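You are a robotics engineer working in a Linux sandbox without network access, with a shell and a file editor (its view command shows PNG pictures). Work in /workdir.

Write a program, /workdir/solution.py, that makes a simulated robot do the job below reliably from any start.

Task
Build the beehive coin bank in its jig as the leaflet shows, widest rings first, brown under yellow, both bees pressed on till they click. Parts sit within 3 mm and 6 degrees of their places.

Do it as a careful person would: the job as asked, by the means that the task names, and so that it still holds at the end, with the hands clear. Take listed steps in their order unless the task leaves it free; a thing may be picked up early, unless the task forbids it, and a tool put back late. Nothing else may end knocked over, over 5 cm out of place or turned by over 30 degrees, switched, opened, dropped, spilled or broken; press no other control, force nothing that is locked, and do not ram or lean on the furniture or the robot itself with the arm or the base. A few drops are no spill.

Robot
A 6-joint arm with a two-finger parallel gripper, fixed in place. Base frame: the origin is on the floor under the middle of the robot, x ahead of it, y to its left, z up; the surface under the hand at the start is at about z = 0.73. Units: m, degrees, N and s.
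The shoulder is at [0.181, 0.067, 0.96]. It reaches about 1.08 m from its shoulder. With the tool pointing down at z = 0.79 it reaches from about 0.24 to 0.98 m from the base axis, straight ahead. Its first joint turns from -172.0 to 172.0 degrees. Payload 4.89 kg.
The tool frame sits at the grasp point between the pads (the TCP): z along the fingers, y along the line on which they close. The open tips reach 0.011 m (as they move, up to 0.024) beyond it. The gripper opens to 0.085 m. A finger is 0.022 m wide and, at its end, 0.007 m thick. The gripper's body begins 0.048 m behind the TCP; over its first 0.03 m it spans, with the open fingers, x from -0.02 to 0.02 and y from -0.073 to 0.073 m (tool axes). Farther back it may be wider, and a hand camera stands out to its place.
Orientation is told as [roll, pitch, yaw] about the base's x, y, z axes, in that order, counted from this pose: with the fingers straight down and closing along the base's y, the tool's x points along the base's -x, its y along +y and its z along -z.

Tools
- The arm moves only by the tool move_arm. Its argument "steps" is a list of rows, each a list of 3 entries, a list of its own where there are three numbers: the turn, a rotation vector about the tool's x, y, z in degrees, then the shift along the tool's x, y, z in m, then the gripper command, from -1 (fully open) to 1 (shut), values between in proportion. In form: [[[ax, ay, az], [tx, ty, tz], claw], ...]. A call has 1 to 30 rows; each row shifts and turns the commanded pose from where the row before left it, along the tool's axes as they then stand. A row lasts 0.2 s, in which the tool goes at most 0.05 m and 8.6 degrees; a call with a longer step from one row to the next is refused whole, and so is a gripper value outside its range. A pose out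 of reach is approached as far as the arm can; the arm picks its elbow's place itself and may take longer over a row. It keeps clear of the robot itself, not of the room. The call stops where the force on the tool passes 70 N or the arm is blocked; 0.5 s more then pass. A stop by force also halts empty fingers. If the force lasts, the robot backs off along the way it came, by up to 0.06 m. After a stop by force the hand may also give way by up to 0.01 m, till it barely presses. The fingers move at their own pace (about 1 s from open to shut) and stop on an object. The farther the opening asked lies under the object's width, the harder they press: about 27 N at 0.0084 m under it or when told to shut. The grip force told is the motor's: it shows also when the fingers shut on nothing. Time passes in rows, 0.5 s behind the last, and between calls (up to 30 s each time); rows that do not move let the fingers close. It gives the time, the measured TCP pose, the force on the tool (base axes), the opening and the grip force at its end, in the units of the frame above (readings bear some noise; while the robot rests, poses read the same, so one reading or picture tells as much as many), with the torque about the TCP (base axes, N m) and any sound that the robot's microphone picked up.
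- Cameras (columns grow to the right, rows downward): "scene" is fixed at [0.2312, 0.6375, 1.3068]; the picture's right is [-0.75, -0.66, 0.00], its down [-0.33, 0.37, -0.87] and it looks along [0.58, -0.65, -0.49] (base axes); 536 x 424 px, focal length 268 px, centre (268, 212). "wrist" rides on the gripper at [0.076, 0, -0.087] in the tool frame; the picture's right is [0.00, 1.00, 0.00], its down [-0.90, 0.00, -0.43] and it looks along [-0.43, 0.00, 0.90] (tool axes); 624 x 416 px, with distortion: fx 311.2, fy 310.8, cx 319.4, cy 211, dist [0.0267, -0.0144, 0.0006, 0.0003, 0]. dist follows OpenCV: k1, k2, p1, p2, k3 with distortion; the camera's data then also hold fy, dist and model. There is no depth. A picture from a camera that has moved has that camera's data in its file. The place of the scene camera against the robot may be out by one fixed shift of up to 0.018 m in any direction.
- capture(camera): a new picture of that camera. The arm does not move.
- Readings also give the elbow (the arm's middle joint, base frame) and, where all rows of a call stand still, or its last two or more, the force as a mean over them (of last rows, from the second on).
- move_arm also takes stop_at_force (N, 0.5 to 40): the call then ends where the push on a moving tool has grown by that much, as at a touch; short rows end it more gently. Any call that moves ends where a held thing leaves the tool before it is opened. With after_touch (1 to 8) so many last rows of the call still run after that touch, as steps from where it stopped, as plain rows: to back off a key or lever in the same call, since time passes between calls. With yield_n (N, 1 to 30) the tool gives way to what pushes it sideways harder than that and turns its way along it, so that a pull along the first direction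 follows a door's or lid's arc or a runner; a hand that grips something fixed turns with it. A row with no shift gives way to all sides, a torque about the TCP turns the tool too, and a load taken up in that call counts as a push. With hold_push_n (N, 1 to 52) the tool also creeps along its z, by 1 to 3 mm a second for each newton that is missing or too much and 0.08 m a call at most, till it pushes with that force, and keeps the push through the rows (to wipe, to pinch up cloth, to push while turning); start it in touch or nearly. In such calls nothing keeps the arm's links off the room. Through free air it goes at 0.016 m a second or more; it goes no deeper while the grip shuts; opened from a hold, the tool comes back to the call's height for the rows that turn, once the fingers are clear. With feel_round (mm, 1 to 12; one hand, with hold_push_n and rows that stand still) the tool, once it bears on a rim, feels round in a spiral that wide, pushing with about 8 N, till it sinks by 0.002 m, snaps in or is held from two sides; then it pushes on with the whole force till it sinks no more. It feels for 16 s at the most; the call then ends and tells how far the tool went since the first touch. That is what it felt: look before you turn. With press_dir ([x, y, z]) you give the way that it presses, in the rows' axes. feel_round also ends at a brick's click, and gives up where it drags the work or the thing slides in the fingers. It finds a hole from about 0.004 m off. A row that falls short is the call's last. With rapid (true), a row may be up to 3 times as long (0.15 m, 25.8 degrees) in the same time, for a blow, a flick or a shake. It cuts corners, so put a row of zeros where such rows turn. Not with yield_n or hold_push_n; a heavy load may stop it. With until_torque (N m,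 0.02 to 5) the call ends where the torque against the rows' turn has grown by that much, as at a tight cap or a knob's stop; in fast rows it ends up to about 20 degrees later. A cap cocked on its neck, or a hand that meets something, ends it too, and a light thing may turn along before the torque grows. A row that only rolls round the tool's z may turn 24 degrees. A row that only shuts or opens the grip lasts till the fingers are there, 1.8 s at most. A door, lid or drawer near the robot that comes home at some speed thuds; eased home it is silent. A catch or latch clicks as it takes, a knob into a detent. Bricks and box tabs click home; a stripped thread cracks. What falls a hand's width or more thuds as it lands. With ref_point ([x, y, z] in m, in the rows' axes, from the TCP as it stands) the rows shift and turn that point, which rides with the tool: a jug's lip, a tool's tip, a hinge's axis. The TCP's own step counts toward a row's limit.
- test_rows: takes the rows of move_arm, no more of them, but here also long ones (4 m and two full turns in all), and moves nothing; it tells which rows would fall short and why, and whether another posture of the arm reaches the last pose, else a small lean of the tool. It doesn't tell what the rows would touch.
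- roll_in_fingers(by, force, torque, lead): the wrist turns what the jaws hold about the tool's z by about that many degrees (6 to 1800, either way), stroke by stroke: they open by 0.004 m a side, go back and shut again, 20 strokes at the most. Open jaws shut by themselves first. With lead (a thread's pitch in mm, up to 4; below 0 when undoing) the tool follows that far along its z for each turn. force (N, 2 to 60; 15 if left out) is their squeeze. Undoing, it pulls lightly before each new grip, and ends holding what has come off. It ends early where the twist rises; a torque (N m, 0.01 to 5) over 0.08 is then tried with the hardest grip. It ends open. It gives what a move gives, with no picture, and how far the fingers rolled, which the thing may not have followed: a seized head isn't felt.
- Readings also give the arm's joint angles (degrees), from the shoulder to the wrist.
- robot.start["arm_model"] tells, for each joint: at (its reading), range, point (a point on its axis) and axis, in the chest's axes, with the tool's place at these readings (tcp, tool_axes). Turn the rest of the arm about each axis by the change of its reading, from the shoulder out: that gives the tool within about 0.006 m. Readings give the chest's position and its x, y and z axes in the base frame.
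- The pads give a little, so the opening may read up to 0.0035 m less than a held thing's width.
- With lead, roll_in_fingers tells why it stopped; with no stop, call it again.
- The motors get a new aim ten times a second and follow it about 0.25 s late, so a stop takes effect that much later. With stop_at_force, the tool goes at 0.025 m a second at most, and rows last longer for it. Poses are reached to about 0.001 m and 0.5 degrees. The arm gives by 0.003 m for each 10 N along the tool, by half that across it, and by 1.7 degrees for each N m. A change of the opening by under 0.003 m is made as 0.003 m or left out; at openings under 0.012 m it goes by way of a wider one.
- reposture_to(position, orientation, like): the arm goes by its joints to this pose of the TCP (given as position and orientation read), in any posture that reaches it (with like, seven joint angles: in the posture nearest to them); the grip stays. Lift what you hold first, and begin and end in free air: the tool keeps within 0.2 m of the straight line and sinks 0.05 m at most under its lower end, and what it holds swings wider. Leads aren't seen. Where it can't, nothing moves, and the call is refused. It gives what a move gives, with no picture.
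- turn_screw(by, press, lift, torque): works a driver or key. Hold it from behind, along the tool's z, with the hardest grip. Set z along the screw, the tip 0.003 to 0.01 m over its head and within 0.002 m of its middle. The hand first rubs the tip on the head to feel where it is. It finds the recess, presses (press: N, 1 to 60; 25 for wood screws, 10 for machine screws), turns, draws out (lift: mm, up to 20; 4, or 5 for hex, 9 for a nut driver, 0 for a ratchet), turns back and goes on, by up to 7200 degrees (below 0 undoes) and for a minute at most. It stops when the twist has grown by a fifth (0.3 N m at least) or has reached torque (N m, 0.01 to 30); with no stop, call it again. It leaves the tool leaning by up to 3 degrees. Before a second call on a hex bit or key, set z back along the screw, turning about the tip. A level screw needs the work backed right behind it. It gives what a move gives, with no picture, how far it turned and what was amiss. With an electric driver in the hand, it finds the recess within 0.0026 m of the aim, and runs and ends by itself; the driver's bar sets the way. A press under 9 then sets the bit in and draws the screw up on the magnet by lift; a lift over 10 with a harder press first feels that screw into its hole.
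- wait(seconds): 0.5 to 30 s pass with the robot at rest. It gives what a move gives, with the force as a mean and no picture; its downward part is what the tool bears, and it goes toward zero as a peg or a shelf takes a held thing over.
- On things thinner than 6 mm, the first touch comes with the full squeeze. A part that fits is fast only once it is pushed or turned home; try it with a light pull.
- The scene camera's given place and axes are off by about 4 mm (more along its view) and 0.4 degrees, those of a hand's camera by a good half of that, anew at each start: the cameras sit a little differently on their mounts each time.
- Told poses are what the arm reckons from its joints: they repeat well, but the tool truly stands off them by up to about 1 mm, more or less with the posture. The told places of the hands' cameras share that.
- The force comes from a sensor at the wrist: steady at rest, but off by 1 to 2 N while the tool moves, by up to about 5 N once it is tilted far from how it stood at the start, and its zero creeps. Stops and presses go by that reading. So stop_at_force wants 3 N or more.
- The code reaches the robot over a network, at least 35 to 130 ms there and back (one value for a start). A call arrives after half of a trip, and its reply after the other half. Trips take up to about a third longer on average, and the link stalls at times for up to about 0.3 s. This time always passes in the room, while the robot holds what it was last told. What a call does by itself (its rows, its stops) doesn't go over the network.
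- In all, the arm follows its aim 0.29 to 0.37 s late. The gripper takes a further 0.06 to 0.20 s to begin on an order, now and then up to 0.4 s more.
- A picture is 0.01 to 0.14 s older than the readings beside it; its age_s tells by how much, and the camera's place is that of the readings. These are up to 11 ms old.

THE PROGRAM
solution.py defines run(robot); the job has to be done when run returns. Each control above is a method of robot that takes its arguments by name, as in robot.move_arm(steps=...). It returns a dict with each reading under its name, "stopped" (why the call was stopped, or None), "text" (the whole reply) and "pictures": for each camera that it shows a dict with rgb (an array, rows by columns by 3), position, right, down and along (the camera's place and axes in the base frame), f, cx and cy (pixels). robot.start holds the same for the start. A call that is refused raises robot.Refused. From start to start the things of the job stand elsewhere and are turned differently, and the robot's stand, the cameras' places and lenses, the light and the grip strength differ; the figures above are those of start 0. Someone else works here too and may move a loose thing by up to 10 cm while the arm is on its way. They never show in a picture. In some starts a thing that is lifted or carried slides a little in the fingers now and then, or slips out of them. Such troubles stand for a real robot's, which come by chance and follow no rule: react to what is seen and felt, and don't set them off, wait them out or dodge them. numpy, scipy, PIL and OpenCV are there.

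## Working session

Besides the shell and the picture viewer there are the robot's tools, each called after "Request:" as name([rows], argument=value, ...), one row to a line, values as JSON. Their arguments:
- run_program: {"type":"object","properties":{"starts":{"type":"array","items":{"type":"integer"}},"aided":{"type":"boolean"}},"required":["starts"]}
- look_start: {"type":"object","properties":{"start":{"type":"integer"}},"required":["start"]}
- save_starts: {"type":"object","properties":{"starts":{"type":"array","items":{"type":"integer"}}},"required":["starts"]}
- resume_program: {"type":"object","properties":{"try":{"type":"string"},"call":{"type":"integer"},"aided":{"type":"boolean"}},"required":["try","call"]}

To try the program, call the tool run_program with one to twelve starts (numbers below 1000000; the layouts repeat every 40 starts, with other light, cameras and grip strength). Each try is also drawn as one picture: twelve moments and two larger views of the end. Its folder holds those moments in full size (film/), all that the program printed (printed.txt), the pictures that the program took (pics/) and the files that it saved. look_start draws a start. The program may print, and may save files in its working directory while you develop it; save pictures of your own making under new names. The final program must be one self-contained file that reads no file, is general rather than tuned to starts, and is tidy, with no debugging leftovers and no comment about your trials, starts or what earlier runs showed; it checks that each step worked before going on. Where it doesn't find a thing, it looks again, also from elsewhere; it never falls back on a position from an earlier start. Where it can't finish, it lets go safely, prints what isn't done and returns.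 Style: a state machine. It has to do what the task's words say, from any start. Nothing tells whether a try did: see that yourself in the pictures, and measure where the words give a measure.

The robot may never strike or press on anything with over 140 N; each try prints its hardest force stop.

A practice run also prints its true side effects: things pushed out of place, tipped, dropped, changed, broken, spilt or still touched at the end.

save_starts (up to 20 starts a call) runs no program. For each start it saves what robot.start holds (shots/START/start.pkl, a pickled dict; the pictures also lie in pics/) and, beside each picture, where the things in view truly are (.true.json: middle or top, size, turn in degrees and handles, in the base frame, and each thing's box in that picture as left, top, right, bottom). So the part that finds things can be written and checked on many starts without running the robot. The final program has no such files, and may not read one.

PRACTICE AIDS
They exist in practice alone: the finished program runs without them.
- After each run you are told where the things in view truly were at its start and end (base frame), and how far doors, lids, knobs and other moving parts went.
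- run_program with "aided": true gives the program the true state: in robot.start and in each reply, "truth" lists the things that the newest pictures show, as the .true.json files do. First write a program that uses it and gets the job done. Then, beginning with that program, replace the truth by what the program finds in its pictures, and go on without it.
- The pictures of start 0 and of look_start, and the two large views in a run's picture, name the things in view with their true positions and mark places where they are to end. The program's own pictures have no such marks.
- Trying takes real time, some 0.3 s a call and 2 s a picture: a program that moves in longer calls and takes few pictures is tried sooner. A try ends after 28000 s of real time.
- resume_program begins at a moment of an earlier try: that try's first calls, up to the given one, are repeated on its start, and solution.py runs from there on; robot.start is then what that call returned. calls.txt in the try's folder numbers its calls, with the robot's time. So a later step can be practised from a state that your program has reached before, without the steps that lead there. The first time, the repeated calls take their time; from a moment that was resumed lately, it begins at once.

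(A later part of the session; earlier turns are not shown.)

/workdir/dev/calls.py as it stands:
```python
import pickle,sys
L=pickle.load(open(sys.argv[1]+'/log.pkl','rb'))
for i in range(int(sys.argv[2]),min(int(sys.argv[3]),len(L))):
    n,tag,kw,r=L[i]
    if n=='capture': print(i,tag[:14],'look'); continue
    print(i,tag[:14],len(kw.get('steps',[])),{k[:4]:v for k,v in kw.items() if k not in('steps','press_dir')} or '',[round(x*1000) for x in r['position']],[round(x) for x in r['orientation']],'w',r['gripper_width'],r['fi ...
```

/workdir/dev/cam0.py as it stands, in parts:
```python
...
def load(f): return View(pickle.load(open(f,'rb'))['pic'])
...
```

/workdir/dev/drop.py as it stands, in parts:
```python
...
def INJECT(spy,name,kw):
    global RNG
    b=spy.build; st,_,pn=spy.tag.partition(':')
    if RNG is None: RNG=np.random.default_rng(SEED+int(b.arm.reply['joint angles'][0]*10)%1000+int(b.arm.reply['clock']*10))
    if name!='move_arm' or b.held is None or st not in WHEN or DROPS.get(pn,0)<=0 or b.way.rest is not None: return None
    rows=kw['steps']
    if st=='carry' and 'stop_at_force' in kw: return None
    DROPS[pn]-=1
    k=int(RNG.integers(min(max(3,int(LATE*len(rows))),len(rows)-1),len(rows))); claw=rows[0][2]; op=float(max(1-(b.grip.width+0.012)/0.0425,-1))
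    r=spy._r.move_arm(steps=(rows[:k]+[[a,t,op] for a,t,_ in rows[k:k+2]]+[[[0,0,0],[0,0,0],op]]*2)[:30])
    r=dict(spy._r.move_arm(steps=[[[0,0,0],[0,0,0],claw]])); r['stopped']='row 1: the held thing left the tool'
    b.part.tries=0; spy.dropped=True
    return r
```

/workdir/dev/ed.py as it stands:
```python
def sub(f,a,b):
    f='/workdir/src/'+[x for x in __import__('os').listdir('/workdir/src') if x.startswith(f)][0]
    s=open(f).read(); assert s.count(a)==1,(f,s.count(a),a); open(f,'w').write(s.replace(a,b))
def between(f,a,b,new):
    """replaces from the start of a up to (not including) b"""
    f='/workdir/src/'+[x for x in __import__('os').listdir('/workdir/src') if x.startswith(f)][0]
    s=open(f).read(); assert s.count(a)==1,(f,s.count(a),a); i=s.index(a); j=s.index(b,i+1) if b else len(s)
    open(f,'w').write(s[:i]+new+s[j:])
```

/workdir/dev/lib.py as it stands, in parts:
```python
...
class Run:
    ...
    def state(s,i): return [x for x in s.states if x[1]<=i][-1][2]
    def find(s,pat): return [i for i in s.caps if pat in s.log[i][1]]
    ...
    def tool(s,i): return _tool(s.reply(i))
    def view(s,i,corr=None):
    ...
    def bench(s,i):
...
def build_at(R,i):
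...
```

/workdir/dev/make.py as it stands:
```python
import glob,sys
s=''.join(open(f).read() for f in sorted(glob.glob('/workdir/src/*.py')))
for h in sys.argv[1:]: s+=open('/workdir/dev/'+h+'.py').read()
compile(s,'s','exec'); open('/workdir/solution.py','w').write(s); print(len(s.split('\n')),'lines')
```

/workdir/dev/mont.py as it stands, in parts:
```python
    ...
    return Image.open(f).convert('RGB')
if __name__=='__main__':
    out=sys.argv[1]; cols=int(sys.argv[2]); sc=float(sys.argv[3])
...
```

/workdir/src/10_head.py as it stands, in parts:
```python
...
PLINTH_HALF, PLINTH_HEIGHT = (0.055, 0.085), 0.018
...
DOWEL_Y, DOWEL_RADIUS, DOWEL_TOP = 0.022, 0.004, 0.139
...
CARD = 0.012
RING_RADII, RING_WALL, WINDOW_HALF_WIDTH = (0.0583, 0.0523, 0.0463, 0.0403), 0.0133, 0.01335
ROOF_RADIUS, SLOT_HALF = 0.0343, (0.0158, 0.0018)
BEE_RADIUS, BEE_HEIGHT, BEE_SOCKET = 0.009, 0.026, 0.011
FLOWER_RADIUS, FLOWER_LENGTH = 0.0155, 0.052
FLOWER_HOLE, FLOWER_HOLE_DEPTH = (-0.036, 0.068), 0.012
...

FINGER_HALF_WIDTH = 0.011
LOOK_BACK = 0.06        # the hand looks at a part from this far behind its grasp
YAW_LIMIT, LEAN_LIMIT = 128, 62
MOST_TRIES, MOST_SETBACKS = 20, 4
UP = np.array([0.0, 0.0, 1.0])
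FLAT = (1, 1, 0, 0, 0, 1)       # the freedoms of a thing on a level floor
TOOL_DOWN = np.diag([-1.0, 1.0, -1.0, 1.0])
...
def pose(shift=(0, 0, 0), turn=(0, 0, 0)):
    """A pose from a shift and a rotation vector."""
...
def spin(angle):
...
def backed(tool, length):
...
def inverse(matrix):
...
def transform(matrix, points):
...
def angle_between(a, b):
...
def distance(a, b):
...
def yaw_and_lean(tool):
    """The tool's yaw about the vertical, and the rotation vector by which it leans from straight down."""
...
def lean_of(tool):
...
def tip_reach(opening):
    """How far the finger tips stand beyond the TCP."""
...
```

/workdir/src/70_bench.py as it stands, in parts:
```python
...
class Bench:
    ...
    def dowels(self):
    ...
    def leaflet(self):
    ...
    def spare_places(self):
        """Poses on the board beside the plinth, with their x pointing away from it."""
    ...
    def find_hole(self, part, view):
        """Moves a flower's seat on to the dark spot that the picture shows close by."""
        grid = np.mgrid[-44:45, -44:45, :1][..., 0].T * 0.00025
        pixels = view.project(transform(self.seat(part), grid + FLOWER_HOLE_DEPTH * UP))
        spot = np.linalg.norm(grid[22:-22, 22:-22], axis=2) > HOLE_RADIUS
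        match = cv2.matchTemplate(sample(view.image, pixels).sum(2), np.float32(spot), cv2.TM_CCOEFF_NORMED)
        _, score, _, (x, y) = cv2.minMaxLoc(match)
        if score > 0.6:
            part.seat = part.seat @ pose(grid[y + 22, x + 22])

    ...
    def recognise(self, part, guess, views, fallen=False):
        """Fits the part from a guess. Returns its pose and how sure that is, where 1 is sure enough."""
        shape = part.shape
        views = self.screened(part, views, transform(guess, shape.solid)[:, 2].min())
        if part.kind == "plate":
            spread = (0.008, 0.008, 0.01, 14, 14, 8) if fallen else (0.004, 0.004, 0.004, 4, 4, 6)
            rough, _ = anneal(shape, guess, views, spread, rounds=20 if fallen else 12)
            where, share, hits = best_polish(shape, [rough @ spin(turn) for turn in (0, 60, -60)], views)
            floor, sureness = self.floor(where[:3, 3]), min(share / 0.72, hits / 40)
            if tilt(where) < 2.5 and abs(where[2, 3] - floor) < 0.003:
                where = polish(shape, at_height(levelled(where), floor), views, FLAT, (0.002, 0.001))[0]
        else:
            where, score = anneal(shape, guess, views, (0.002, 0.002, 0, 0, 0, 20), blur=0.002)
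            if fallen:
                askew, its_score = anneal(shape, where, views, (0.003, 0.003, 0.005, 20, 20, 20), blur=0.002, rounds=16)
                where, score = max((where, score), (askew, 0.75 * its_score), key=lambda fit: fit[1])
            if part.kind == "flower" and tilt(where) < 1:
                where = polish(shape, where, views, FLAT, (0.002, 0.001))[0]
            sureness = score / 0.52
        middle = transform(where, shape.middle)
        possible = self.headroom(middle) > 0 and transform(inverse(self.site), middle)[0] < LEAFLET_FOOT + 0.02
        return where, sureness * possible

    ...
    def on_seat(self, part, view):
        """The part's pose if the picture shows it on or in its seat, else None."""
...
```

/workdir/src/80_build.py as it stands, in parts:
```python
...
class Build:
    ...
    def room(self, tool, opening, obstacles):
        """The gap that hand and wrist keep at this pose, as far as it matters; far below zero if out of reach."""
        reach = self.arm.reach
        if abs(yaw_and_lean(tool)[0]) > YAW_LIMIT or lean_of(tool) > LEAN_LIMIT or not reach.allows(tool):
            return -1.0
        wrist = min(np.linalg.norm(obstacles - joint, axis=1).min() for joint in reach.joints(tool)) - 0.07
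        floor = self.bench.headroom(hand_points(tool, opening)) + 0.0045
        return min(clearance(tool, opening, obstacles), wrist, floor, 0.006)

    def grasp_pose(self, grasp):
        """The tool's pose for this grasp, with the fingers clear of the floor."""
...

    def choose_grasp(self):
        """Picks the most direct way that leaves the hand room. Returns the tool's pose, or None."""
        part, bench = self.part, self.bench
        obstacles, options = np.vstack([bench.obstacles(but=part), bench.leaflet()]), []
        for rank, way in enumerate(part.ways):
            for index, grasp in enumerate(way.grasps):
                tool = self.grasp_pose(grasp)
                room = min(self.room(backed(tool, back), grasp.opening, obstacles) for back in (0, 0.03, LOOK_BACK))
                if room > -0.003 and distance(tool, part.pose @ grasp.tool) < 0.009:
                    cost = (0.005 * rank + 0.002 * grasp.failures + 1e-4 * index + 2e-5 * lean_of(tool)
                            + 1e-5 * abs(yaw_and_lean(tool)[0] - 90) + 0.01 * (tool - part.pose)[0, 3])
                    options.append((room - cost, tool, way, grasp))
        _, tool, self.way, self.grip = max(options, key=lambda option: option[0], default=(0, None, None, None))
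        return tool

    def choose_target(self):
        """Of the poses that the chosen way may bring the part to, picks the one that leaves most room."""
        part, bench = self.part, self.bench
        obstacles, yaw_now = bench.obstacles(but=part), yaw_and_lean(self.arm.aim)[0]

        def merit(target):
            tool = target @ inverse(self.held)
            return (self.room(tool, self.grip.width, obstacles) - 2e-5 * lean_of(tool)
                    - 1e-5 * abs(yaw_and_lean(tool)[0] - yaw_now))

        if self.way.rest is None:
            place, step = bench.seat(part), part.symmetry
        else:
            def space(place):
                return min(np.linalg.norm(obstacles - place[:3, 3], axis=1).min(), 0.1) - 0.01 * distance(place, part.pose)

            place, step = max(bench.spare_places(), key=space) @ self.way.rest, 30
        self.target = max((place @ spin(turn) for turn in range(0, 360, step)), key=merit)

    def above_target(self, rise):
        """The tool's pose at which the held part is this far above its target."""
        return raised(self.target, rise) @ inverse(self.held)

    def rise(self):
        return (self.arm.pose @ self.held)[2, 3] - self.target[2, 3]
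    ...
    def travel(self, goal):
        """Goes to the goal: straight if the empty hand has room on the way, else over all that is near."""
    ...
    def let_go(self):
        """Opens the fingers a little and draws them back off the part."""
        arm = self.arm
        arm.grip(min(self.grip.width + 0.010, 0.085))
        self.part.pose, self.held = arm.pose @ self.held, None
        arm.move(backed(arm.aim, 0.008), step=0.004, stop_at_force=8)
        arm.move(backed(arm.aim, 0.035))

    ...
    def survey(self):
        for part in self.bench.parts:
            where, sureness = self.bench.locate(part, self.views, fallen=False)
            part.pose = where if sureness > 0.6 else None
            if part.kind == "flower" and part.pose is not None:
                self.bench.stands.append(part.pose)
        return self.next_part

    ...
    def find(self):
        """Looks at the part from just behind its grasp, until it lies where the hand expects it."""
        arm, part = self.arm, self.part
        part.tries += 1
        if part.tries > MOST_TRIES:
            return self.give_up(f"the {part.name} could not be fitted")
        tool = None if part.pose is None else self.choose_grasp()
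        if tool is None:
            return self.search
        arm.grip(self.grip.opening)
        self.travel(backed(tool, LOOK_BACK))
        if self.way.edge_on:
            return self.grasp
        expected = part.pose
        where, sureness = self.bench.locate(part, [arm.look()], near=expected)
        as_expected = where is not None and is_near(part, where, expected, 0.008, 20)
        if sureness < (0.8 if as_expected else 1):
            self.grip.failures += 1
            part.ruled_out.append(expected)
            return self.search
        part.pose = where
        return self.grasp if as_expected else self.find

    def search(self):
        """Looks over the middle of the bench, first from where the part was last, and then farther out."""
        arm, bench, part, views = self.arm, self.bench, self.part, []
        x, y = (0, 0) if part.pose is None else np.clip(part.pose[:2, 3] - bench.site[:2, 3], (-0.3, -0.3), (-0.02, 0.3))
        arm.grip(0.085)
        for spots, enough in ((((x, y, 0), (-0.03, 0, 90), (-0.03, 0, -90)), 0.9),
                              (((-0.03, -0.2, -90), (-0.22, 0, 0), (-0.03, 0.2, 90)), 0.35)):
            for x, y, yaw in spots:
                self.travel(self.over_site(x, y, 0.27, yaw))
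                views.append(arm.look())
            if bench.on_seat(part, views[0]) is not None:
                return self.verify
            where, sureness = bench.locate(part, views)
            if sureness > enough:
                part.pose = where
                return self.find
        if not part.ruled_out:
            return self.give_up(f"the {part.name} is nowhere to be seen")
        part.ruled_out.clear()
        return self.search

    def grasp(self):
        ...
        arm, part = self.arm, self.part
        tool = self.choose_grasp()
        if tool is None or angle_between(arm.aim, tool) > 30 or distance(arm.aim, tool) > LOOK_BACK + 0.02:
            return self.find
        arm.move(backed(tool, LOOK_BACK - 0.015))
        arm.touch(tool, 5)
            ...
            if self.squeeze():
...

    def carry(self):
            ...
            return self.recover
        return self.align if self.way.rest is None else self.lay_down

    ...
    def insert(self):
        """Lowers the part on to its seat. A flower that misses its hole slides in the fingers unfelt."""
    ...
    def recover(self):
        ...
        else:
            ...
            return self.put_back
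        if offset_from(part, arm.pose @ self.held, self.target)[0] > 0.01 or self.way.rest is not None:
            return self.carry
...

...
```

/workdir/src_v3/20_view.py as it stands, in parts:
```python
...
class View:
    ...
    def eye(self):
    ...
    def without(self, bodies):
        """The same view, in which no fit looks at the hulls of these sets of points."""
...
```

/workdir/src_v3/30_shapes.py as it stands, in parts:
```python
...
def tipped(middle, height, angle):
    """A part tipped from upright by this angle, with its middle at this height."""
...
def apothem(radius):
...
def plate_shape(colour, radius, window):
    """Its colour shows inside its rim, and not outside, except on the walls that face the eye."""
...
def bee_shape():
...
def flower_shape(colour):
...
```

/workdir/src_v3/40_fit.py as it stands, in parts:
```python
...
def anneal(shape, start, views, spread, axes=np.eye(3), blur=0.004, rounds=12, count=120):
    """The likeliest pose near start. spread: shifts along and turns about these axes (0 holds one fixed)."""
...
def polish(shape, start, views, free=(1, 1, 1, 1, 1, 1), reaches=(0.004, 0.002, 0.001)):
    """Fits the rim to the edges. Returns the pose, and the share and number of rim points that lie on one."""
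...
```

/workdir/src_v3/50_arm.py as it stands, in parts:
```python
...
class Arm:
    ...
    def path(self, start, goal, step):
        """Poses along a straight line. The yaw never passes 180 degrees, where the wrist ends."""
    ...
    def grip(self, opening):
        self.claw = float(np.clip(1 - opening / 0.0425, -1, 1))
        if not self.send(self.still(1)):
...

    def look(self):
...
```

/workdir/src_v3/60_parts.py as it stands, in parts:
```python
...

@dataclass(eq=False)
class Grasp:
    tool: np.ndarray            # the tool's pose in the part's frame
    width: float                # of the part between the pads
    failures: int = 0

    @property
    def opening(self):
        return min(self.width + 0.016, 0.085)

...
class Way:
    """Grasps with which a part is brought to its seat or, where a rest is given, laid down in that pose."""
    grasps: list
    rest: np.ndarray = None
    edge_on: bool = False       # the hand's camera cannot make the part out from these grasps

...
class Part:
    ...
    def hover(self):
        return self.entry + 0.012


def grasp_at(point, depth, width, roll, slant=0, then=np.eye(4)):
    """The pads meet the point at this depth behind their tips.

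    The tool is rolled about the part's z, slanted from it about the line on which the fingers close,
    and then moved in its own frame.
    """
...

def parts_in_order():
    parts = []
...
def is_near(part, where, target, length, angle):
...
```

View /tmp/a.png

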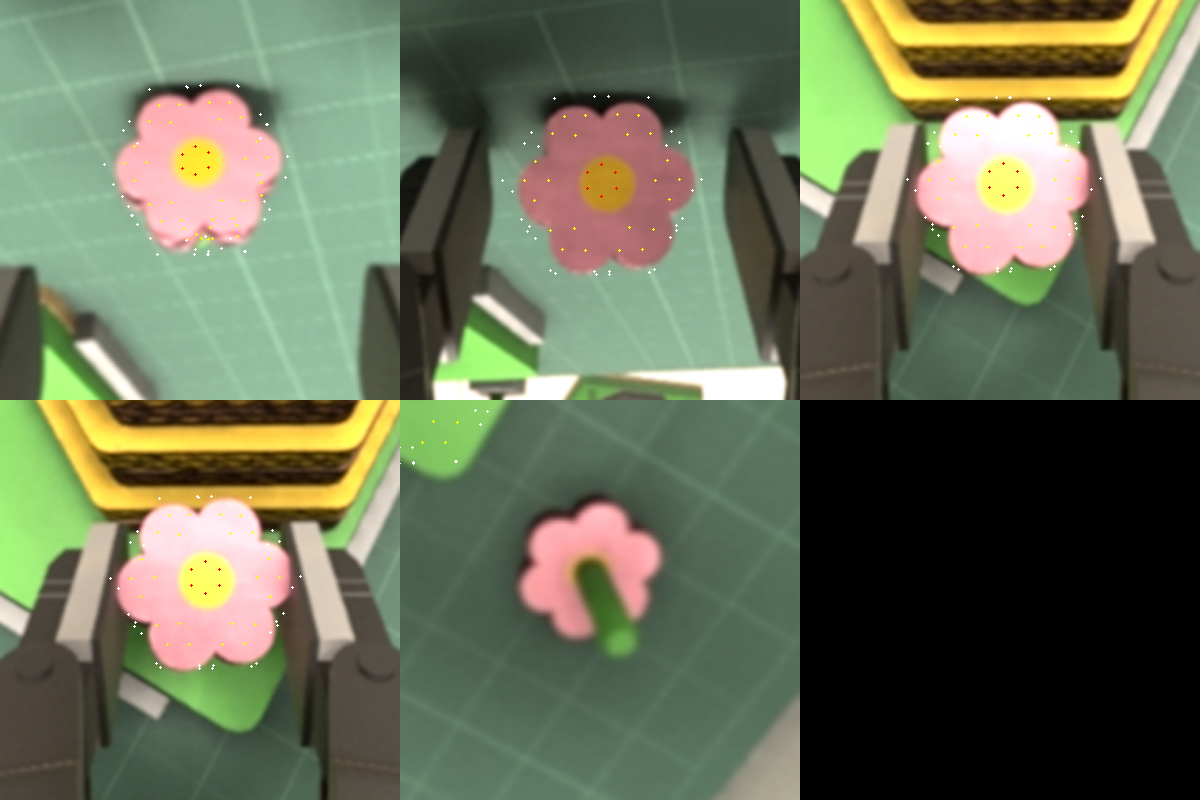

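```bash
cd /workdir
cat > /tmp/t8.py <<'E'
import sys; sys.path.insert(0,'/workdir/dev')
from lib import *
out=[]
for d in sorted(glob.glob('/workdir/runs/020*')+glob.glob('/workdir/runs/025*')+['/workdir/runs/026_start39']):
    R=Run(d)
    for i in R.caps:
        tag=R.log[i][1]
        if 'flower' in tag and tag[:3]=='ali':
            v=R.view(i); b=R.bench(i); st=R.state(i); p=[p for p in b.parts if p.name==st['part']][0]
            T=R.tool(i); e=T@st['held']
            w,s=anneal(p.shape,e,[v],(0,0,0.004,0,0,0),blur=0.002)
            w2,sh,h=polish(p.shape,w,[v],reaches=(0.002,0.001))
            L=inverse(T); top=np.array([0,0,.052])
            o=np.r_[(transform(L@w2,top)-transform(L@w,top))*1000,(transform(L@w2,0*top)-transform(L@w,0*top))*1000,sh,h]; out.append(o)
out=np.array(out); print(out[-2:]); o=out[:-1]; print(o.mean(0)); print(o.std(0)); print(o.min(0)); print(o.max(0))
E
python3 /tmp/t8.py
```

```text
[[ -8.23  -0.3   10.   -15.76  -1.92   9.43   0.71  12.  ]
 [  1.94   0.4   -4.32   3.05  -3.07  -3.4    1.    19.  ]]
[ -6.88   0.18   8.79 -13.33  -1.7    8.2    0.81  13.06]
[3.25 0.56 3.98 6.8  1.62 3.57 0.11 2.26]
[-11.72  -0.8    3.04 -23.53  -5.92   2.9    0.53   8.  ]
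[-1.98  1.54 14.57 -2.87  1.12 13.29  1.   18.  ]
```

```bash
cd /workdir && python3 - <<'E'
import pickle,glob
for d in sorted(glob.glob('runs/0*')):
    try: L=pickle.load(open(d+'/log.pkl','rb'))
    except Exception as e: continue
    if d[5:8] in ('018','019','021','022','023','024','014','015','016'): continue
    for i,e in enumerate(L):
        r=e[-1]
        if not isinstance(r,dict): continue
        s=r.get('stopped') or ''
        if 'left the tool' in s and not s.startswith('row 1:') and 'flower' not in str(e[1]):
            p=[x[-1] for x in L[:i] if 'clock' in x[-1]][-1]
            kw=[x for x in e if isinstance(x,dict) and 'steps' in x]
            print(d[5:],e[1],s[:18],len(kw[0]['steps']) if kw else '',round(r['clock']-p['clock'],1),r['position'],p['position'])
E
```

```text
008_start0 narrowest yellow ring stopped in row 4:  4 1.5 [0.6119, -0.2332, 0.9081] [0.6119, -0.2333, 0.7748]
008_start11 wide brown ring stopped in row 4:  4 1.7 [0.8094, 0.1724, 0.9291] [0.8095, 0.1722, 0.7743]
009_start4 carry:widest brown ring stopped in row 5:  15 1.5 [0.8424, -0.2314, 0.9336] [0.8417, -0.2314, 0.7768]
009_start4 carry:narrowest yellow ring stopped in row 9:  15 2.5 [0.7622, -0.0917, 0.9329] [0.7126, -0.2316, 0.776]
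010_start0 carry:narrowest yellow ring stopped in row 10: 15 2.8 [0.6789, -0.0417, 0.9328] [0.6122, -0.2321, 0.7754]
020_start25 carry:wide brown ring stopped in row 8:  13 2.3 [0.8174, 0.1546, 0.932] [0.8596, 0.2214, 0.7753]
020_start30 carry:narrowest yellow ring stopped in row 9:  15 2.7 [0.6607, -0.1933, 0.9321] [0.6128, -0.3329, 0.7749]
025_start39 carry:narrowest brown ring stopped in row 4:  15 1.5 [0.6616, 0.3335, 0.9016] [0.6616, 0.3333, 0.7764]
026_start9 carry:widest yellow ring stopped in row 14: 15 3.4 [0.7479, 0.0503, 0.9283] [0.7924, 0.3331, 0.7754]
```

```bash
cd /workdir && python3 - <<'E'
import sys; sys.path.insert(0,'dev')
from ed import *
between('60','@dataclass(eq=False)\nclass Grasp:','@dataclass(eq=False)\nclass Way:','''@dataclass(eq=False)
class Grasp:
    tool: np.ndarray            # the tool's pose in the part's frame
    width: float                # of the part between the pads
    opening: float              # of the fingers as they come
    failures: int = 0


''')
between('60','def grasp_at(','def parts_in_order','''def grasp_at(point, depth, width, roll, slant=0, then=np.eye(4), play=0.016):
    """The pads meet the point at this depth behind their tips.

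    The tool is rolled about the part's z, slanted from it about the line on which the fingers close,
    and then moved in its own frame.
    """
    tool = pose(point, (0, 0, roll)) @ pose(turn=(0, slant, 0)) @ TOOL_DOWN @ then
    return Grasp(backed(tool, tip_reach(width) - depth), width, min(width + play, FULL_OPENING))


def plate(name, shape, radius, level, ways):
    """A small plate may be taken across its flats. One that leans is taken by its faces and let down at a slant."""
    width = 2 * apothem(radius)
    flats = [grasp_at(CARD / 2 * UP, 0.0045, width, roll) for roll in (90, -90, 30, -30, 150, -150)
             if width < FULL_OPENING - 0.01]
    faces = [grasp_at(transform(spin(roll), (radius - 0.019, 0, CARD / 2)), 0, CARD, roll + skew, 90, spin(twist), play)
             for play in (0.016, 0.008) for skew in (0, 30, -30) for roll in range(0, 360, 30) for twist in (90, -90)]
    ways = ways[:1] + [Way(flats)] + ways[1:] + [Way(faces, shape.rests[1], edge_on=True)]
    z = PLINTH_HEIGHT + level * CARD
    return Part(name, "plate", shape, pose(z * UP), DOWEL_TOP - z, ways, pinches=(0.0027, 0.009), push=6)


def ring(name, colour, radius, level):
    """It is taken by a wall of its window; where a dowel is in the way, at a slant with the fingers' corners."""
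    shape = plate_shape(colour, radius, (apothem(radius) - RING_WALL, WINDOW_HALF_WIDTH))
    walls = [(side * (apothem(radius) - RING_WALL / 2), roll, play)
             for play in (0.016, 0.007) for side in (-1, 1) for roll in (90, -90)]
    upright = [grasp_at((x, 0, CARD / 2), 0.0045, RING_WALL, roll, play=play) for x, roll, play in walls]
    slanted = [grasp_at((x, 0, 0.0015), 0, RING_WALL, roll, side * 45, pose((side * FINGER_HALF_WIDTH, 0, 0)), play)
               for x, roll, play in walls for side in (-1, 1)]
    return plate(name, shape, radius, level, [Way(upright), Way(slanted, shape.rests[0])])


def roof(level):
    return plate("roof", plate_shape("orange", ROOF_RADIUS, SLOT_HALF), ROOF_RADIUS, level, [])


def bee(name, side):
    """One that lies is first turned to point outward, and then stood up."""
    def grasps(z, depth, rolls, slants):
        return [grasp_at(z * UP, depth, 2 * BEE_RADIUS, roll, slant) for roll in rolls for slant in slants]

    shape, flats = bee_shape(), range(0, 360, 45)
    ways = [Way(grasps(0.007, 0.004, (90, -90, 45, -45, 135, -135), (0,))),
            Way(grasps(0.014, 0.005, flats, (45, -45)), shape.rests[0]),
            Way(grasps(0.010, 0.007, flats, (90, -90)), shape.rests[1])]
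    return Part(name, "bee", shape, pose((0, side * DOWEL_Y, DOWEL_TOP - BEE_SOCKET)), BEE_SOCKET, ways,
                pinches=(0.009, 0.018), push=25)


def flower(colour, side):
    """The head is soft, and a pinch of more than a millimetre may crush it. One on its head is first laid flat."""
    def grasps(rolls, slants, depth=0.010):
        return [grasp_at((FLOWER_LENGTH - CARD / 2) * UP, depth,
                         2 * (apothem(FLOWER_RADIUS) if roll % 60 else FLOWER_RADIUS), roll, slant)
                for roll in rolls for slant in slants]

    shape, flats, corners = flower_shape(colour), range(30, 360, 60), range(0, 360, 60)
    ways = [Way(grasps(flats, (0,))), Way(grasps(corners, (-25,), 0.006)),
            Way(grasps(corners, (75, -75, 45, 105, -105)), shape.rests[1]),
            Way(grasps(flats, (145,), 0.002), tipped(FLOWER_LENGTH / 2, FLOWER_RADIUS, 88))]
    seat = pose((FLOWER_HOLE[0], side * FLOWER_HOLE[1], PLINTH_HEIGHT - FLOWER_HOLE_DEPTH))
    return Part(f"{colour} flower", "flower", shape, seat, FLOWER_HOLE_DEPTH, ways,
                pinches=(0.0009,), push=3, symmetry=60)


''')
sub('10','FINGER_HALF_WIDTH = 0.011\n','FINGER_HALF_WIDTH, FULL_OPENING = 0.011, 0.085\n')
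sub('50','1 - opening / 0.0425','1 - 2 * opening / FULL_OPENING')
sub('80','arm.grip(min(self.grip.width + 0.010, 0.085))','arm.grip(min(self.grip.width + 0.010, self.grip.opening))')
sub('80','        arm.grip(0.085)\n','        arm.grip(FULL_OPENING)\n')
between('80','    def choose_grasp(self):','    def choose_target','''    def choose_grasp(self):
        """Picks the most direct way that leaves the hand room. Returns the tool's pose, or None."""
        part, bench = self.part, self.bench
        obstacles = np.vstack([bench.obstacles(but=part), bench.leaflet()])
        best, choice = -np.inf, (None, None, None)
        for rank, way in enumerate(part.ways):
            if best > ENOUGH_ROOM - 0.005 * rank and self.way not in part.ways[rank:]:
                break
            for index, grasp in enumerate(way.grasps):
                tool = self.grasp_pose(grasp)
                room = min(self.room(backed(tool, back), grasp.opening, obstacles) for back in (0, 0.02, LOOK_BACK))
                cost = (0.005 * rank + 8 * max(0.001 - room, 0) + 0.003 * grasp.failures + 0.001 * index / len(way.grasps)
                        + 2e-5 * lean_of(tool) + 1e-5 * abs(yaw_and_lean(tool)[0] - 90) + 0.01 * (tool - part.pose)[0, 3]
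                        - 0.2 * (grasp.opening - grasp.width - 0.016) - 0.01 * (grasp is self.grip))
                if room > -0.003 and distance(tool, part.pose @ grasp.tool) < 0.009 and room - cost > best:
                    best, choice = room - cost, (tool, way, grasp)
        tool, self.way, self.grip = choice
        return tool

''')
sub('80','wrist, floor, 0.006)','wrist, floor, ENOUGH_ROOM)')
sub('10','YAW_LIMIT,','ENOUGH_ROOM = 0.006     # between the hand and what stands round it\nYAW_LIMIT,')
sub('70','[rough @ spin(turn) for turn in (0, 60, -60)], views)','[guess] + [rough @ spin(turn) for turn in (0, 60, -60)], views)')
sub('70','if score > 0.6:\n            part.seat','if score > 0.8:\n            part.seat')
E
grep -n "self.grip\b" src/80_build.py | head -40; grep -n "on_seat" src/*.py
```

```text
14:        self.grip = None
62:                        - 0.2 * (grasp.opening - grasp.width - 0.016) - 0.01 * (grasp is self.grip))
65:        tool, self.way, self.grip = choice
75:            return (self.room(tool, self.grip.width, obstacles) - 2e-5 * lean_of(tool)
118:            arm.grip(self.grip.width - pinch)
121:        return abs(arm.width - self.grip.width) < 0.004
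149:        arm.grip(min(self.grip.width + 0.010, self.grip.opening))
224:        arm.grip(self.grip.opening)
232:            self.grip.failures += 1
275:            arm.grip(self.grip.opening)
276:        self.grip.failures += 1
366:            self.grip.failures += 1
src/70_bench.py:178:    def on_seat(self, part, view):
src/80_build.py:248:            if bench.on_seat(part, views[0]) is not None:
src/80_build.py:273:                on_seat = self.way.rest is None and is_near(part, part.pose, self.bench.seat(part), 0.011, 180)
src/80_build.py:274:                return self.straighten if on_seat else self.carry
src/80_build.py:329:        where = bench.on_seat(part, arm.look())
src/80_build.py:392:            where = self.bench.on_seat(part, view) if part.kind == "flower" else part.pose
```

```bash
cd /workdir && python3 - <<'E'
import sys; sys.path.insert(0,'dev')
from ed import *
between('80','    def choose_grasp(self):','    def choose_target','''    def grasp_room(self, grasp, obstacles):
        """The gap that the hand keeps on its way to this grasp."""
        tool = self.grasp_pose(grasp)
        if distance(tool, self.part.pose @ grasp.tool) > 0.009:
            return -1.0
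        return min(self.room(backed(tool, back), grasp.opening, obstacles) for back in (0, 0.02, LOOK_BACK))

    def choose_grasp(self):
        """Picks the most direct way that leaves the hand room. Returns whether there is one."""
        part, best = self.part, -np.inf
        obstacles = np.vstack([self.bench.obstacles(but=part), self.bench.leaflet()])
        for rank, way in enumerate(part.ways):
            if best > ENOUGH_ROOM - 0.005 * rank:
                break
            for index, grasp in enumerate(way.grasps):
                tool, room = part.pose @ grasp.tool, self.grasp_room(grasp, obstacles)
                cost = (0.005 * rank + 0.001 * index / len(way.grasps) + 0.003 * grasp.failures
                        + 8 * max(0.001 - room, 0) + 0.2 * (0.016 + grasp.width - grasp.opening)
                        + 2e-5 * lean_of(tool) + 1e-5 * abs(yaw_and_lean(tool)[0] - 90) + 0.01 * (tool - part.pose)[0, 3])
                if room > -0.003 and room - cost > best:
                    best, self.way, self.grip = room - cost, way, grasp
        return best > -np.inf

''')
sub('80','''        tool = None if part.pose is None else self.choose_grasp()
        if tool is None:
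            return self.search
        arm.grip(self.grip.opening)
        self.travel(backed(tool, LOOK_BACK))
''','''        if part.pose is None or not self.choose_grasp():
            return self.search
        arm.grip(self.grip.opening)
        self.travel(backed(self.grasp_pose(self.grip), LOOK_BACK))
''')
sub('80','''        part.pose = where
        return self.grasp if as_expected else self.find
''','''        part.see_at(where)
        return self.grasp if as_expected else self.find
''')
sub('80','''                part.pose = where
                return self.find
''','''                part.see_at(where)
                return self.find
''')
sub('80','''        tool = self.choose_grasp()
        if tool is None or angle_between(arm.aim, tool) > 30 or distance(arm.aim, tool) > LOOK_BACK + 0.02:
            return self.find
''','''        tool = self.grasp_pose(self.grip)
        if self.grasp_room(self.grip, self.bench.obstacles(but=part)) < -0.004:
            return self.find
''')
sub('60','''        return self.entry + 0.012
''','''        return self.entry + 0.012

    def see_at(self, where):
        """Takes a new pose, of its alike turns the one nearest to the last."""
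        last = where if self.pose is None else self.pose
        self.pose = min((where @ spin(turn) for turn in range(0, 360, self.symmetry)),
                        key=lambda turned: angle_between(turned, last))
''')
between('70','    def on_seat(self','','''    def on_seat(self, part, views):
        """The part's pose if the pictures show it on or in its seat, else None."""
        shape, seat = part.shape, self.seat(part)
        if part.kind == "plate":
            views = [view.without(self.dowels()) for view in views]
            where, share, hits = polish(shape, seat, views, reaches=(0.0015, 0.001))
            return seat if share > 0.6 and hits > 25 and is_near(part, where, seat, 0.004, 4) else None
        where, score = anneal(shape, seat, views, (0.003, 0.003, 0, 0, 0, 10), blur=0.002)
        if part.kind == "bee":
            return seat if score > 0.5 and distance(where, seat) < 0.004 else None
        rise = polish(shape, where, views, (1, 1, 1, 0, 0, 1), (0.002, 0.001))[0][2, 3] - seat[2, 3]
        where = polish(shape, where, views, FLAT, (0.002, 0.001))[0]
        return where if score > 0.55 and rise < 0.005 and distance(where, seat) < 0.011 else None
''')
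sub('80','bench.on_seat(part, views[0])','bench.on_seat(part, views[:3])')
sub('80','bench.on_seat(part, arm.look())','bench.on_seat(part, [arm.look()])')
sub('80','self.bench.on_seat(part, view)','self.bench.on_seat(part, [view])')
E
cat > /tmp/t9.py <<'E'
import sys; sys.path.insert(0,'/workdir/dev')
from lib import *
def show(B):
    t0=time.time(); ok=B.choose_grasp(); t=time.time()-t0
    if not ok: print('none',f'{t:.1f}s'); return
    T=B.grasp_pose(B.grip); ob=np.vstack([B.bench.obstacles(but=B.part),B.bench.leaflet()])
    B.held=inverse(T)@B.part.pose; B.choose_target(); T2=B.above_target(0)
    print('way',B.part.ways.index(B.way),B.way.grasps.index(B.grip),T[:3,3]*1000,f'yaw {yaw_and_lean(T)[0]:.0f} lean {lean_of(T):.0f} room {B.grasp_room(B.grip,ob)*1000:.1f} up {distance(T,B.part.pose@B.grip.tool)*1000:.1f} {t:.1f}s -> ',T2[:3,3]*1000,f'yaw {yaw_and_lean(T2)[0]:.0f} lean {lean_of(T2):.0f} room {B.room(T2,B.grip.width,ob)*1000:.1f}')
if __name__=='__main__':
  for d,ii in (('026_start9',(53,65,72)),('026_start39',(212,238)),('026_start1',(217,)),('026_start5',(222,))):
    R=Run('/workdir/runs/'+d)
    for i in ii: print(d,i,end=' '); show(build_at(R,i))
  R=Run('/workdir/runs/025_start34')
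  for n,i,s in R.states:
    if n=='find': print(s['part'],end=' '); show(build_at(R,i))
  R=Run('/workdir/runs/026_start1'); b=R.bench(206); p=b.parts[11]; V=[R.view(i) for i in R.find('search')[:3]]
  for vs in (V[:1],V[1:2],V): print(anneal(p.shape,b.seat(p),vs,(0.003,0.003,0,0,0,10),blur=0.002)[1],b.on_seat(p,vs) is not None)
E
python3 /tmp/t9.py
```

```text
026_start9 53 way 3 37 [747.47  68.99 851.36] yaw -41 lean 49 room 6.0 up 0.0 0.4s ->  [817.83 376.89 824.17] yaw -166 lean 56 room -1000.0
026_start9 65 way 3 37 [747.84  68.82 851.69] yaw -41 lean 49 room 6.0 up 0.0 0.4s ->  [876.13 361.96 811.54] yaw 166 lean 56 room -1000.0
026_start9 72 way 3 37 [748.87  67.25 851.75] yaw -40 lean 49 room 6.0 up 0.0 0.4s ->  [817.83 376.89 824.17] yaw -166 lean 56 room -1000.0
026_start39 212 way 2 15 [674.78 193.59 778.1 ] yaw -14 lean 0 room 6.0 up 0.0 0.1s ->  [701.03 299.04 778.1 ] yaw -90 lean 0 room 6.0
026_start39 238 way 3 5 [685.23 139.78 776.81] yaw -11 lean 35 room 6.0 up 3.4 0.1s ->  [700.98 278.14 777.51] yaw -90 lean 57 room -0.4
026_start1 217 way 3 1 [805.65  75.04 795.01] yaw -54 lean 35 room 2.3 up 3.4 0.1s ->  [815.84 229.57 777.71] yaw -90 lean 57 room -52.7
026_start5 222 none 0.0s
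widest brown ring way 0 0 [ 842.6  -231.46  775.78] yaw 90 lean 0 room 6.0 up 0.0 0.1s ->  [795.86  51.17 793.78] yaw 90 lean 0 room -2.0
widest yellow ring way 0 0 [839.43 335.29 775.78] yaw 90 lean 0 room 6.0 up 0.0 0.0s ->  [795.86  51.17 805.78] yaw 90 lean 0 room -2.0
wide brown ring way 0 0 [908.37 224.24 775.78] yaw 90 lean 0 room 6.0 up 0.0 0.1s ->  [801.06  51.2  817.78] yaw 90 lean 0 room -2.0
wide yellow ring way 0 0 [ 910.12 -120.27  775.78] yaw 90 lean 0 room 6.0 up 0.0 0.1s ->  [801.06  51.2  829.78] yaw 90 lean 0 room -2.0
narrow brown ring way 0 0 [ 767.24 -120.98  775.78] yaw 90 lean 0 room 6.0 up 0.0 0.1s ->  [806.26  51.23 841.78] yaw 90 lean 0 room -1.0
narrow yellow ring way 0 0 [765.28 223.28 775.78] yaw 90 lean 0 room 6.0 up 0.0 0.1s ->  [806.26  51.23 853.78] yaw 90 lean 0 room -1.0
narrowest brown ring way 0 0 [709.62 334.33 775.78] yaw 90 lean 0 room 6.0 up 0.0 0.0s ->  [811.45  51.26 865.78] yaw 90 lean 0 room 0.5
narrowest yellow ring way 0 0 [ 713.13 -231.96  775.78] yaw 90 lean 0 room 6.0 up 0.0 0.0s ->  [811.45  51.26 877.78] yaw 90 lean 0 room 1.5
roof way 0 2 [721.65  50.67 770.15] yaw 30 lean 0 room 6.0 up 0.0 0.1s ->  [839.7   51.44 884.15] yaw 30 lean 0 room 1.5
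right bee way 0 0 [721.56 -32.14 777.16] yaw 90 lean 0 room 6.0 up 0.0 0.1s ->  [839.84  29.44 905.16] yaw 90 lean 0 room 5.0
left bee way 0 0 [720.9  133.12 777.16] yaw 90 lean 0 room 6.0 up 0.0 0.1s ->  [839.57  73.44 905.16] yaw 90 lean 0 room 5.0
pink flower way 0 1 [955.09   6.96 809.67] yaw 90 lean 0 room 6.0 up 0.0 0.1s ->  [803.29 119.21 815.67] yaw 90 lean 0 room 1.0
blue flower way 0 1 [954.51  97.09 809.67] yaw 90 lean 0 room 6.0 up 0.0 0.1s ->  [804.25 -16.91 815.67] yaw 90 lean 0 room 1.2
0.5821602966355378 True
0.188269878522506 False
0.2611368716020438 False
```

```bash
cd /workdir && python3 - <<'E'
import sys; sys.path.insert(0,'dev')
from ed import *
sub('60','''    """Grasps with which a part is brought to its seat or, where a rest is given, laid down in that pose."""
    grasps: list
    rest: np.ndarray = None
''','''    """Grasps with which a part is brought to its seat or, where rests are given, laid down in one of them."""
    grasps: list
    rests: list = None
''')
sub('60','def plate(name,','''def any_way_round(rest):
    return [spin(turn) @ rest for turn in range(0, 360, 90)]


def plate(name,''')
sub('60','Way(faces, shape.rests[1], edge_on=True)','Way(faces, any_way_round(shape.rests[1]), edge_on=True)')
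sub('60','Way(slanted, shape.rests[0])','Way(slanted, shape.rests[:1])')
sub('60','(45, -45)), shape.rests[0])','(45, -45)), shape.rests[:1])')
sub('60','(90, -90)), shape.rests[1])','(90, -90)), shape.rests[1:2])')
sub('60','105, -105)), shape.rests[1])','105, -105)), shape.rests[1:2])')
sub('60','0.002), tipped(FLOWER_LENGTH / 2, FLOWER_RADIUS, 88))]','0.002), any_way_round(tipped(FLOWER_LENGTH / 2, FLOWER_RADIUS, 88)))]')
between('80','        if self.way.rest is None:\n            place, step','    def above_target','''        def space(place):
            return min(np.linalg.norm(obstacles - place[:3, 3], axis=1).min(), 0.1) - 0.01 * distance(place, part.pose)

        if self.way.rests:
            spare = max(bench.spare_places(), key=space)
            places, step = [spare @ rest for rest in self.way.rests], 15
        else:
            places, step = [bench.seat(part)], part.symmetry
        self.target = max((place @ spin(turn) for place in places for turn in range(0, 360, step)), key=merit)

''')
import re
s=open('src/80_build.py').read()
s=s.replace('self.way.rest is None and is_near','not self.way.rests and is_near').replace('return self.align if self.way.rest is None else self.lay_down','return self.lay_down if self.way.rests else self.align').replace('self.way.rest is not None','self.way.rests')
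open('src/80_build.py','w').write(s)
s=open('dev/drop.py').read().replace('b.way.rest is not None','b.way.rests'); open('dev/drop.py','w').write(s)
E
grep -n "way.rest\b" src/*.py; python3 /tmp/t9.py | head -7; python3 dev/calls.py runs/025_start34 0 400 | grep -m2 "carry:roof"; cat dev/x3.py dev/x4.py
```

```text
026_start9 53 way 3 37 [747.47  68.99 851.36] yaw -41 lean 49 room 6.0 up 0.0 0.6s ->  [785.36 350.29 822.87] yaw -90 lean 50 room 6.0
026_start9 65 way 3 37 [747.84  68.82 851.69] yaw -41 lean 49 room 6.0 up 0.0 0.7s ->  [826.24 283.7  824.87] yaw 7 lean 52 room 6.0
026_start9 72 way 3 37 [748.87  67.25 851.75] yaw -40 lean 49 room 6.0 up 0.0 0.5s ->  [785.36 350.29 822.87] yaw -90 lean 50 room 6.0
026_start39 212 way 2 15 [674.78 193.59 778.1 ] yaw -14 lean 0 room 6.0 up 0.0 0.1s ->  [701.03 299.04 778.1 ] yaw -90 lean 0 room 6.0
026_start39 238 way 3 5 [685.23 139.78 776.81] yaw -11 lean 35 room 6.0 up 3.4 0.1s ->  [697.77 278.16 777.09] yaw -83 lean 58 room 5.1
026_start1 217 way 3 1 [805.65  75.04 795.01] yaw -54 lean 35 room 2.3 up 3.4 0.1s ->  [815.84 232.74 777.71] yaw 90 lean 57 room 6.0
026_start5 222 none 0.0s
160 carry:roof 11  [839, 51, 922] [0, 0, 30] w 0.0583 20.7 F [-0.3, 0.0, 0.6]  

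DROPS={p.name:1 for p in parts_in_order() if p.kind=='plate'}
def AFTER(spy,b,name,state):
    if name=='next_part' and b.part and b.part.kind!='plate': return None
    return state

def AFTER(spy,b,name,state):
    return None if name=='next_part' else state
```

```bash
cd /workdir && cat > dev/x2.py <<'E'

DROPS={'pink flower':1,'blue flower':1}; SEED=2; LATE=0.3; MOST_TRIES=10
E
python3 dev/make.py hook drop x2
```

```text
1499 lines
```

Request:
run_program(starts=[9,39,1], aided=true)

```text
start 9: the program ran to its end; ended at 666 s after 318 calls; force stops 0; side effects: none; picture: runs/027_start9/film.png
truly, at the start (base frame, m): widest brown ring middle [0.835, -0.233, 0.756], turned -90.0 degrees; widest yellow ring middle [0.835, 0.333, 0.756], turned -90.0 degrees; wide brown ring middle [0.898, 0.222, 0.756], turned -90.0 degrees; wide yellow ring middle [0.898, -0.122, 0.756], turned -90.0 degrees; narrow brown ring middle [0.75, -0.122, 0.756], turned -90.0 degrees; narrow yellow ring middle [0.75, 0.222, 0.756], turned -90.0 degrees; narrowest brown ring middle [0.69, 0.333, 0.756], turned -90.0 degrees; narrowest yellow ring middle [0.69, -0.233, 0.756], turned -90.0 degrees; slotted hive roof middle [0.672, 0.05, 0.756], turned -90.0 degrees; pink card flower middle [0.905, 0.005, 0.776], turned -90.0 degrees; blue card flower middle [0.905, 0.095, 0.776], turned -90.0 degrees; bee cap middle [0.672, 0.132, 0.763], turned -90.0 degrees; bee cap middle [0.672, -0.032, 0.763], turned -90.0 degrees; hive plinth middle [0.79, 0.05, 0.82], turned -90.0 degrees; beehive board middle [0.79, 0.05, 0.747], turned -90.0 degrees
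truly, at the end (base frame, m): widest brown ring middle [0.79, 0.05, 0.774], turned -90.0 degrees; widest yellow ring middle [0.79, 0.05, 0.786], turned -90.0 degrees; wide brown ring middle [0.79, 0.05, 0.798], turned -90.0 degrees; wide yellow ring middle [0.79, 0.05, 0.81], turned -90.0 degrees; narrow brown ring middle [0.791, 0.05, 0.822], turned -89.0 degrees; narrow yellow ring middle [0.79, 0.049, 0.834], turned -90.0 degrees; narrowest brown ring middle [0.79, 0.05, 0.846], turned -90.0 degrees; narrowest yellow ring middle [0.79, 0.05, 0.858], turned -90.0 degrees; slotted hive roof middle [0.791, 0.05, 0.87], turned -90.0 degrees; pink card flower middle [0.754, 0.118, 0.782], turned -86.0 degrees; blue card flower middle [0.754, -0.019, 0.782], turned -90.0 degrees; bee cap middle [0.79, 0.072, 0.891], turned -90.0 degrees; bee cap middle [0.79, 0.028, 0.891], turned -90.0 degrees; hive plinth middle [0.79, 0.05, 0.82], turned -90.0 degrees; beehive board middle [0.79, 0.05, 0.747], turned -90.0 degrees
widest brown ring fin fin gra car ali ins ver nex
pink flower fin gra car rec sea fin sea fin gra car lay fin gra car ali rec ver sea fin gra car ali rec ver sea fin gra car ali ins ver nex
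blue flower fin gra car rec ver nex
last: ins fin None []

start 39: the program ran to its end; ended at 750 s after 326 calls; force stops 0; side effects: none; picture: runs/027_start39/film.png
truly, at the start (base frame, m): widest brown ring middle [0.835, -0.233, 0.756], turned -90.0 degrees; widest yellow ring middle [0.835, 0.333, 0.756], turned -90.0 degrees; wide brown ring middle [0.898, 0.222, 0.756], turned -90.0 degrees; wide yellow ring middle [0.898, -0.122, 0.756], turned -90.0 degrees; narrow brown ring middle [0.75, -0.122, 0.756], turned -90.0 degrees; narrow yellow ring middle [0.75, 0.222, 0.756], turned -90.0 degrees; narrowest brown ring middle [0.69, 0.333, 0.756], turned -90.0 degrees; narrowest yellow ring middle [0.69, -0.233, 0.756], turned -90.0 degrees; slotted hive roof middle [0.672, 0.05, 0.756], turned -90.0 degrees; pink card flower middle [0.905, 0.005, 0.776], turned -90.0 degrees; blue card flower middle [0.905, 0.095, 0.776], turned -90.0 degrees; bee cap middle [0.672, 0.132, 0.763], turned -90.0 degrees; bee cap middle [0.672, -0.032, 0.763], turned -90.0 degrees; hive plinth middle [0.79, 0.05, 0.82], turned -90.0 degrees; beehive board middle [0.79, 0.05, 0.747], turned -90.0 degrees
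truly, at the end (base frame, m): widest brown ring middle [0.79, 0.049, 0.774], turned -90.0 degrees; widest yellow ring middle [0.79, 0.05, 0.786], turned -90.0 degrees; wide brown ring middle [0.791, 0.049, 0.798], turned -90.0 degrees; wide yellow ring middle [0.79, 0.05, 0.81], turned -90.0 degrees; narrow brown ring middle [0.79, 0.049, 0.822], turned -90.0 degrees; narrow yellow ring middle [0.791, 0.049, 0.834], turned -90.0 degrees; narrowest brown ring middle [0.791, 0.049, 0.846], turned -90.0 degrees; narrowest yellow ring middle [0.79, 0.05, 0.858], turned -90.0 degrees; slotted hive roof middle [0.791, 0.049, 0.87], turned -90.0 degrees; pink card flower middle [0.754, 0.118, 0.782], turned 136.0 degrees; blue card flower middle [0.905, 0.095, 0.776], turned -90.0 degrees; bee cap middle [0.79, 0.072, 0.891], turned -90.0 degrees; bee cap middle [0.79, 0.028, 0.891], turned -90.0 degrees; hive plinth middle [0.79, 0.05, 0.82], turned -90.0 degrees; beehive board middle [0.79, 0.05, 0.747], turned -90.0 degrees
pink flower fin gra car rec sea fin gra car lay fin gra car ali rec ver sea fin gra car ali rec ver sea fin gra car ali ins ver nex
pink flower fin sea ver nex
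pink flower fin gra fin fin sea ver nex
last: fin gra fin fin fin the pink flower could not be fitted ['pink flower']

start 1: the program ran to its end; ended at 590 s after 344 calls; force stops 0; side effects: none; picture: runs/027_start1/film.png
truly, at the start (base frame, m): widest brown ring middle [0.885, -0.283, 0.756], turned -90.0 degrees; widest yellow ring middle [0.885, 0.283, 0.756], turned -90.0 degrees; wide brown ring middle [0.948, 0.172, 0.756], turned -90.0 degrees; wide yellow ring middle [0.948, -0.172, 0.756], turned -90.0 degrees; narrow brown ring middle [0.8, -0.172, 0.756], turned -90.0 degrees; narrow yellow ring middle [0.8, 0.172, 0.756], turned -90.0 degrees; narrowest brown ring middle [0.74, 0.283, 0.756], turned -90.0 degrees; narrowest yellow ring middle [0.74, -0.283, 0.756], turned -90.0 degrees; slotted hive roof middle [0.722, 0.0, 0.756], turned -90.0 degrees; pink card flower middle [0.955, -0.045, 0.776], turned -90.0 degrees; blue card flower middle [0.955, 0.045, 0.776], turned -90.0 degrees; bee cap middle [0.722, 0.082, 0.763], turned -90.0 degrees; bee cap middle [0.722, -0.082, 0.763], turned -90.0 degrees
truly, at the end (base frame, m): widest brown ring middle [0.841, -0.001, 0.774], turned -90.0 degrees; widest yellow ring middle [0.841, -0.001, 0.786], turned -90.0 degrees; wide brown ring middle [0.841, -0.001, 0.798], turned -90.0 degrees; wide yellow ring middle [0.841, 0.0, 0.81], turned -90.0 degrees; narrow brown ring middle [0.841, 0.0, 0.822], turned -90.0 degrees; narrow yellow ring middle [0.84, 0.0, 0.834], turned -90.0 degrees; narrowest brown ring middle [0.841, 0.0, 0.846], turned -90.0 degrees; narrowest yellow ring middle [0.841, 0.0, 0.858], turned -90.0 degrees; slotted hive roof middle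 [0.841, 0.0, 0.87], turned -90.0 degrees; pink card flower middle [0.881, 0.228, 0.76], turned 160.0 degrees; blue card flower middle [0.955, 0.045, 0.776], turned -90.0 degrees; bee cap middle [0.84, 0.022, 0.891], turned -90.0 degrees; bee cap middle [0.84, -0.022, 0.891], turned -90.0 degrees; hive plinth middle [0.84, 0.0, 0.82], turned -90.0 degrees; beehive board middle [0.84, 0.0, 0.747], turned -90.0 degrees
last: fin gra car rec sea fin gra car lay fin gra car lay fin gra car lay fin gra car lay fin gra car lay fin gra car lay fin gra car lay fin gra car lay fin gra car lay fin gra car lay fin fin the pink flower could not be fitted ['pink flower']
```

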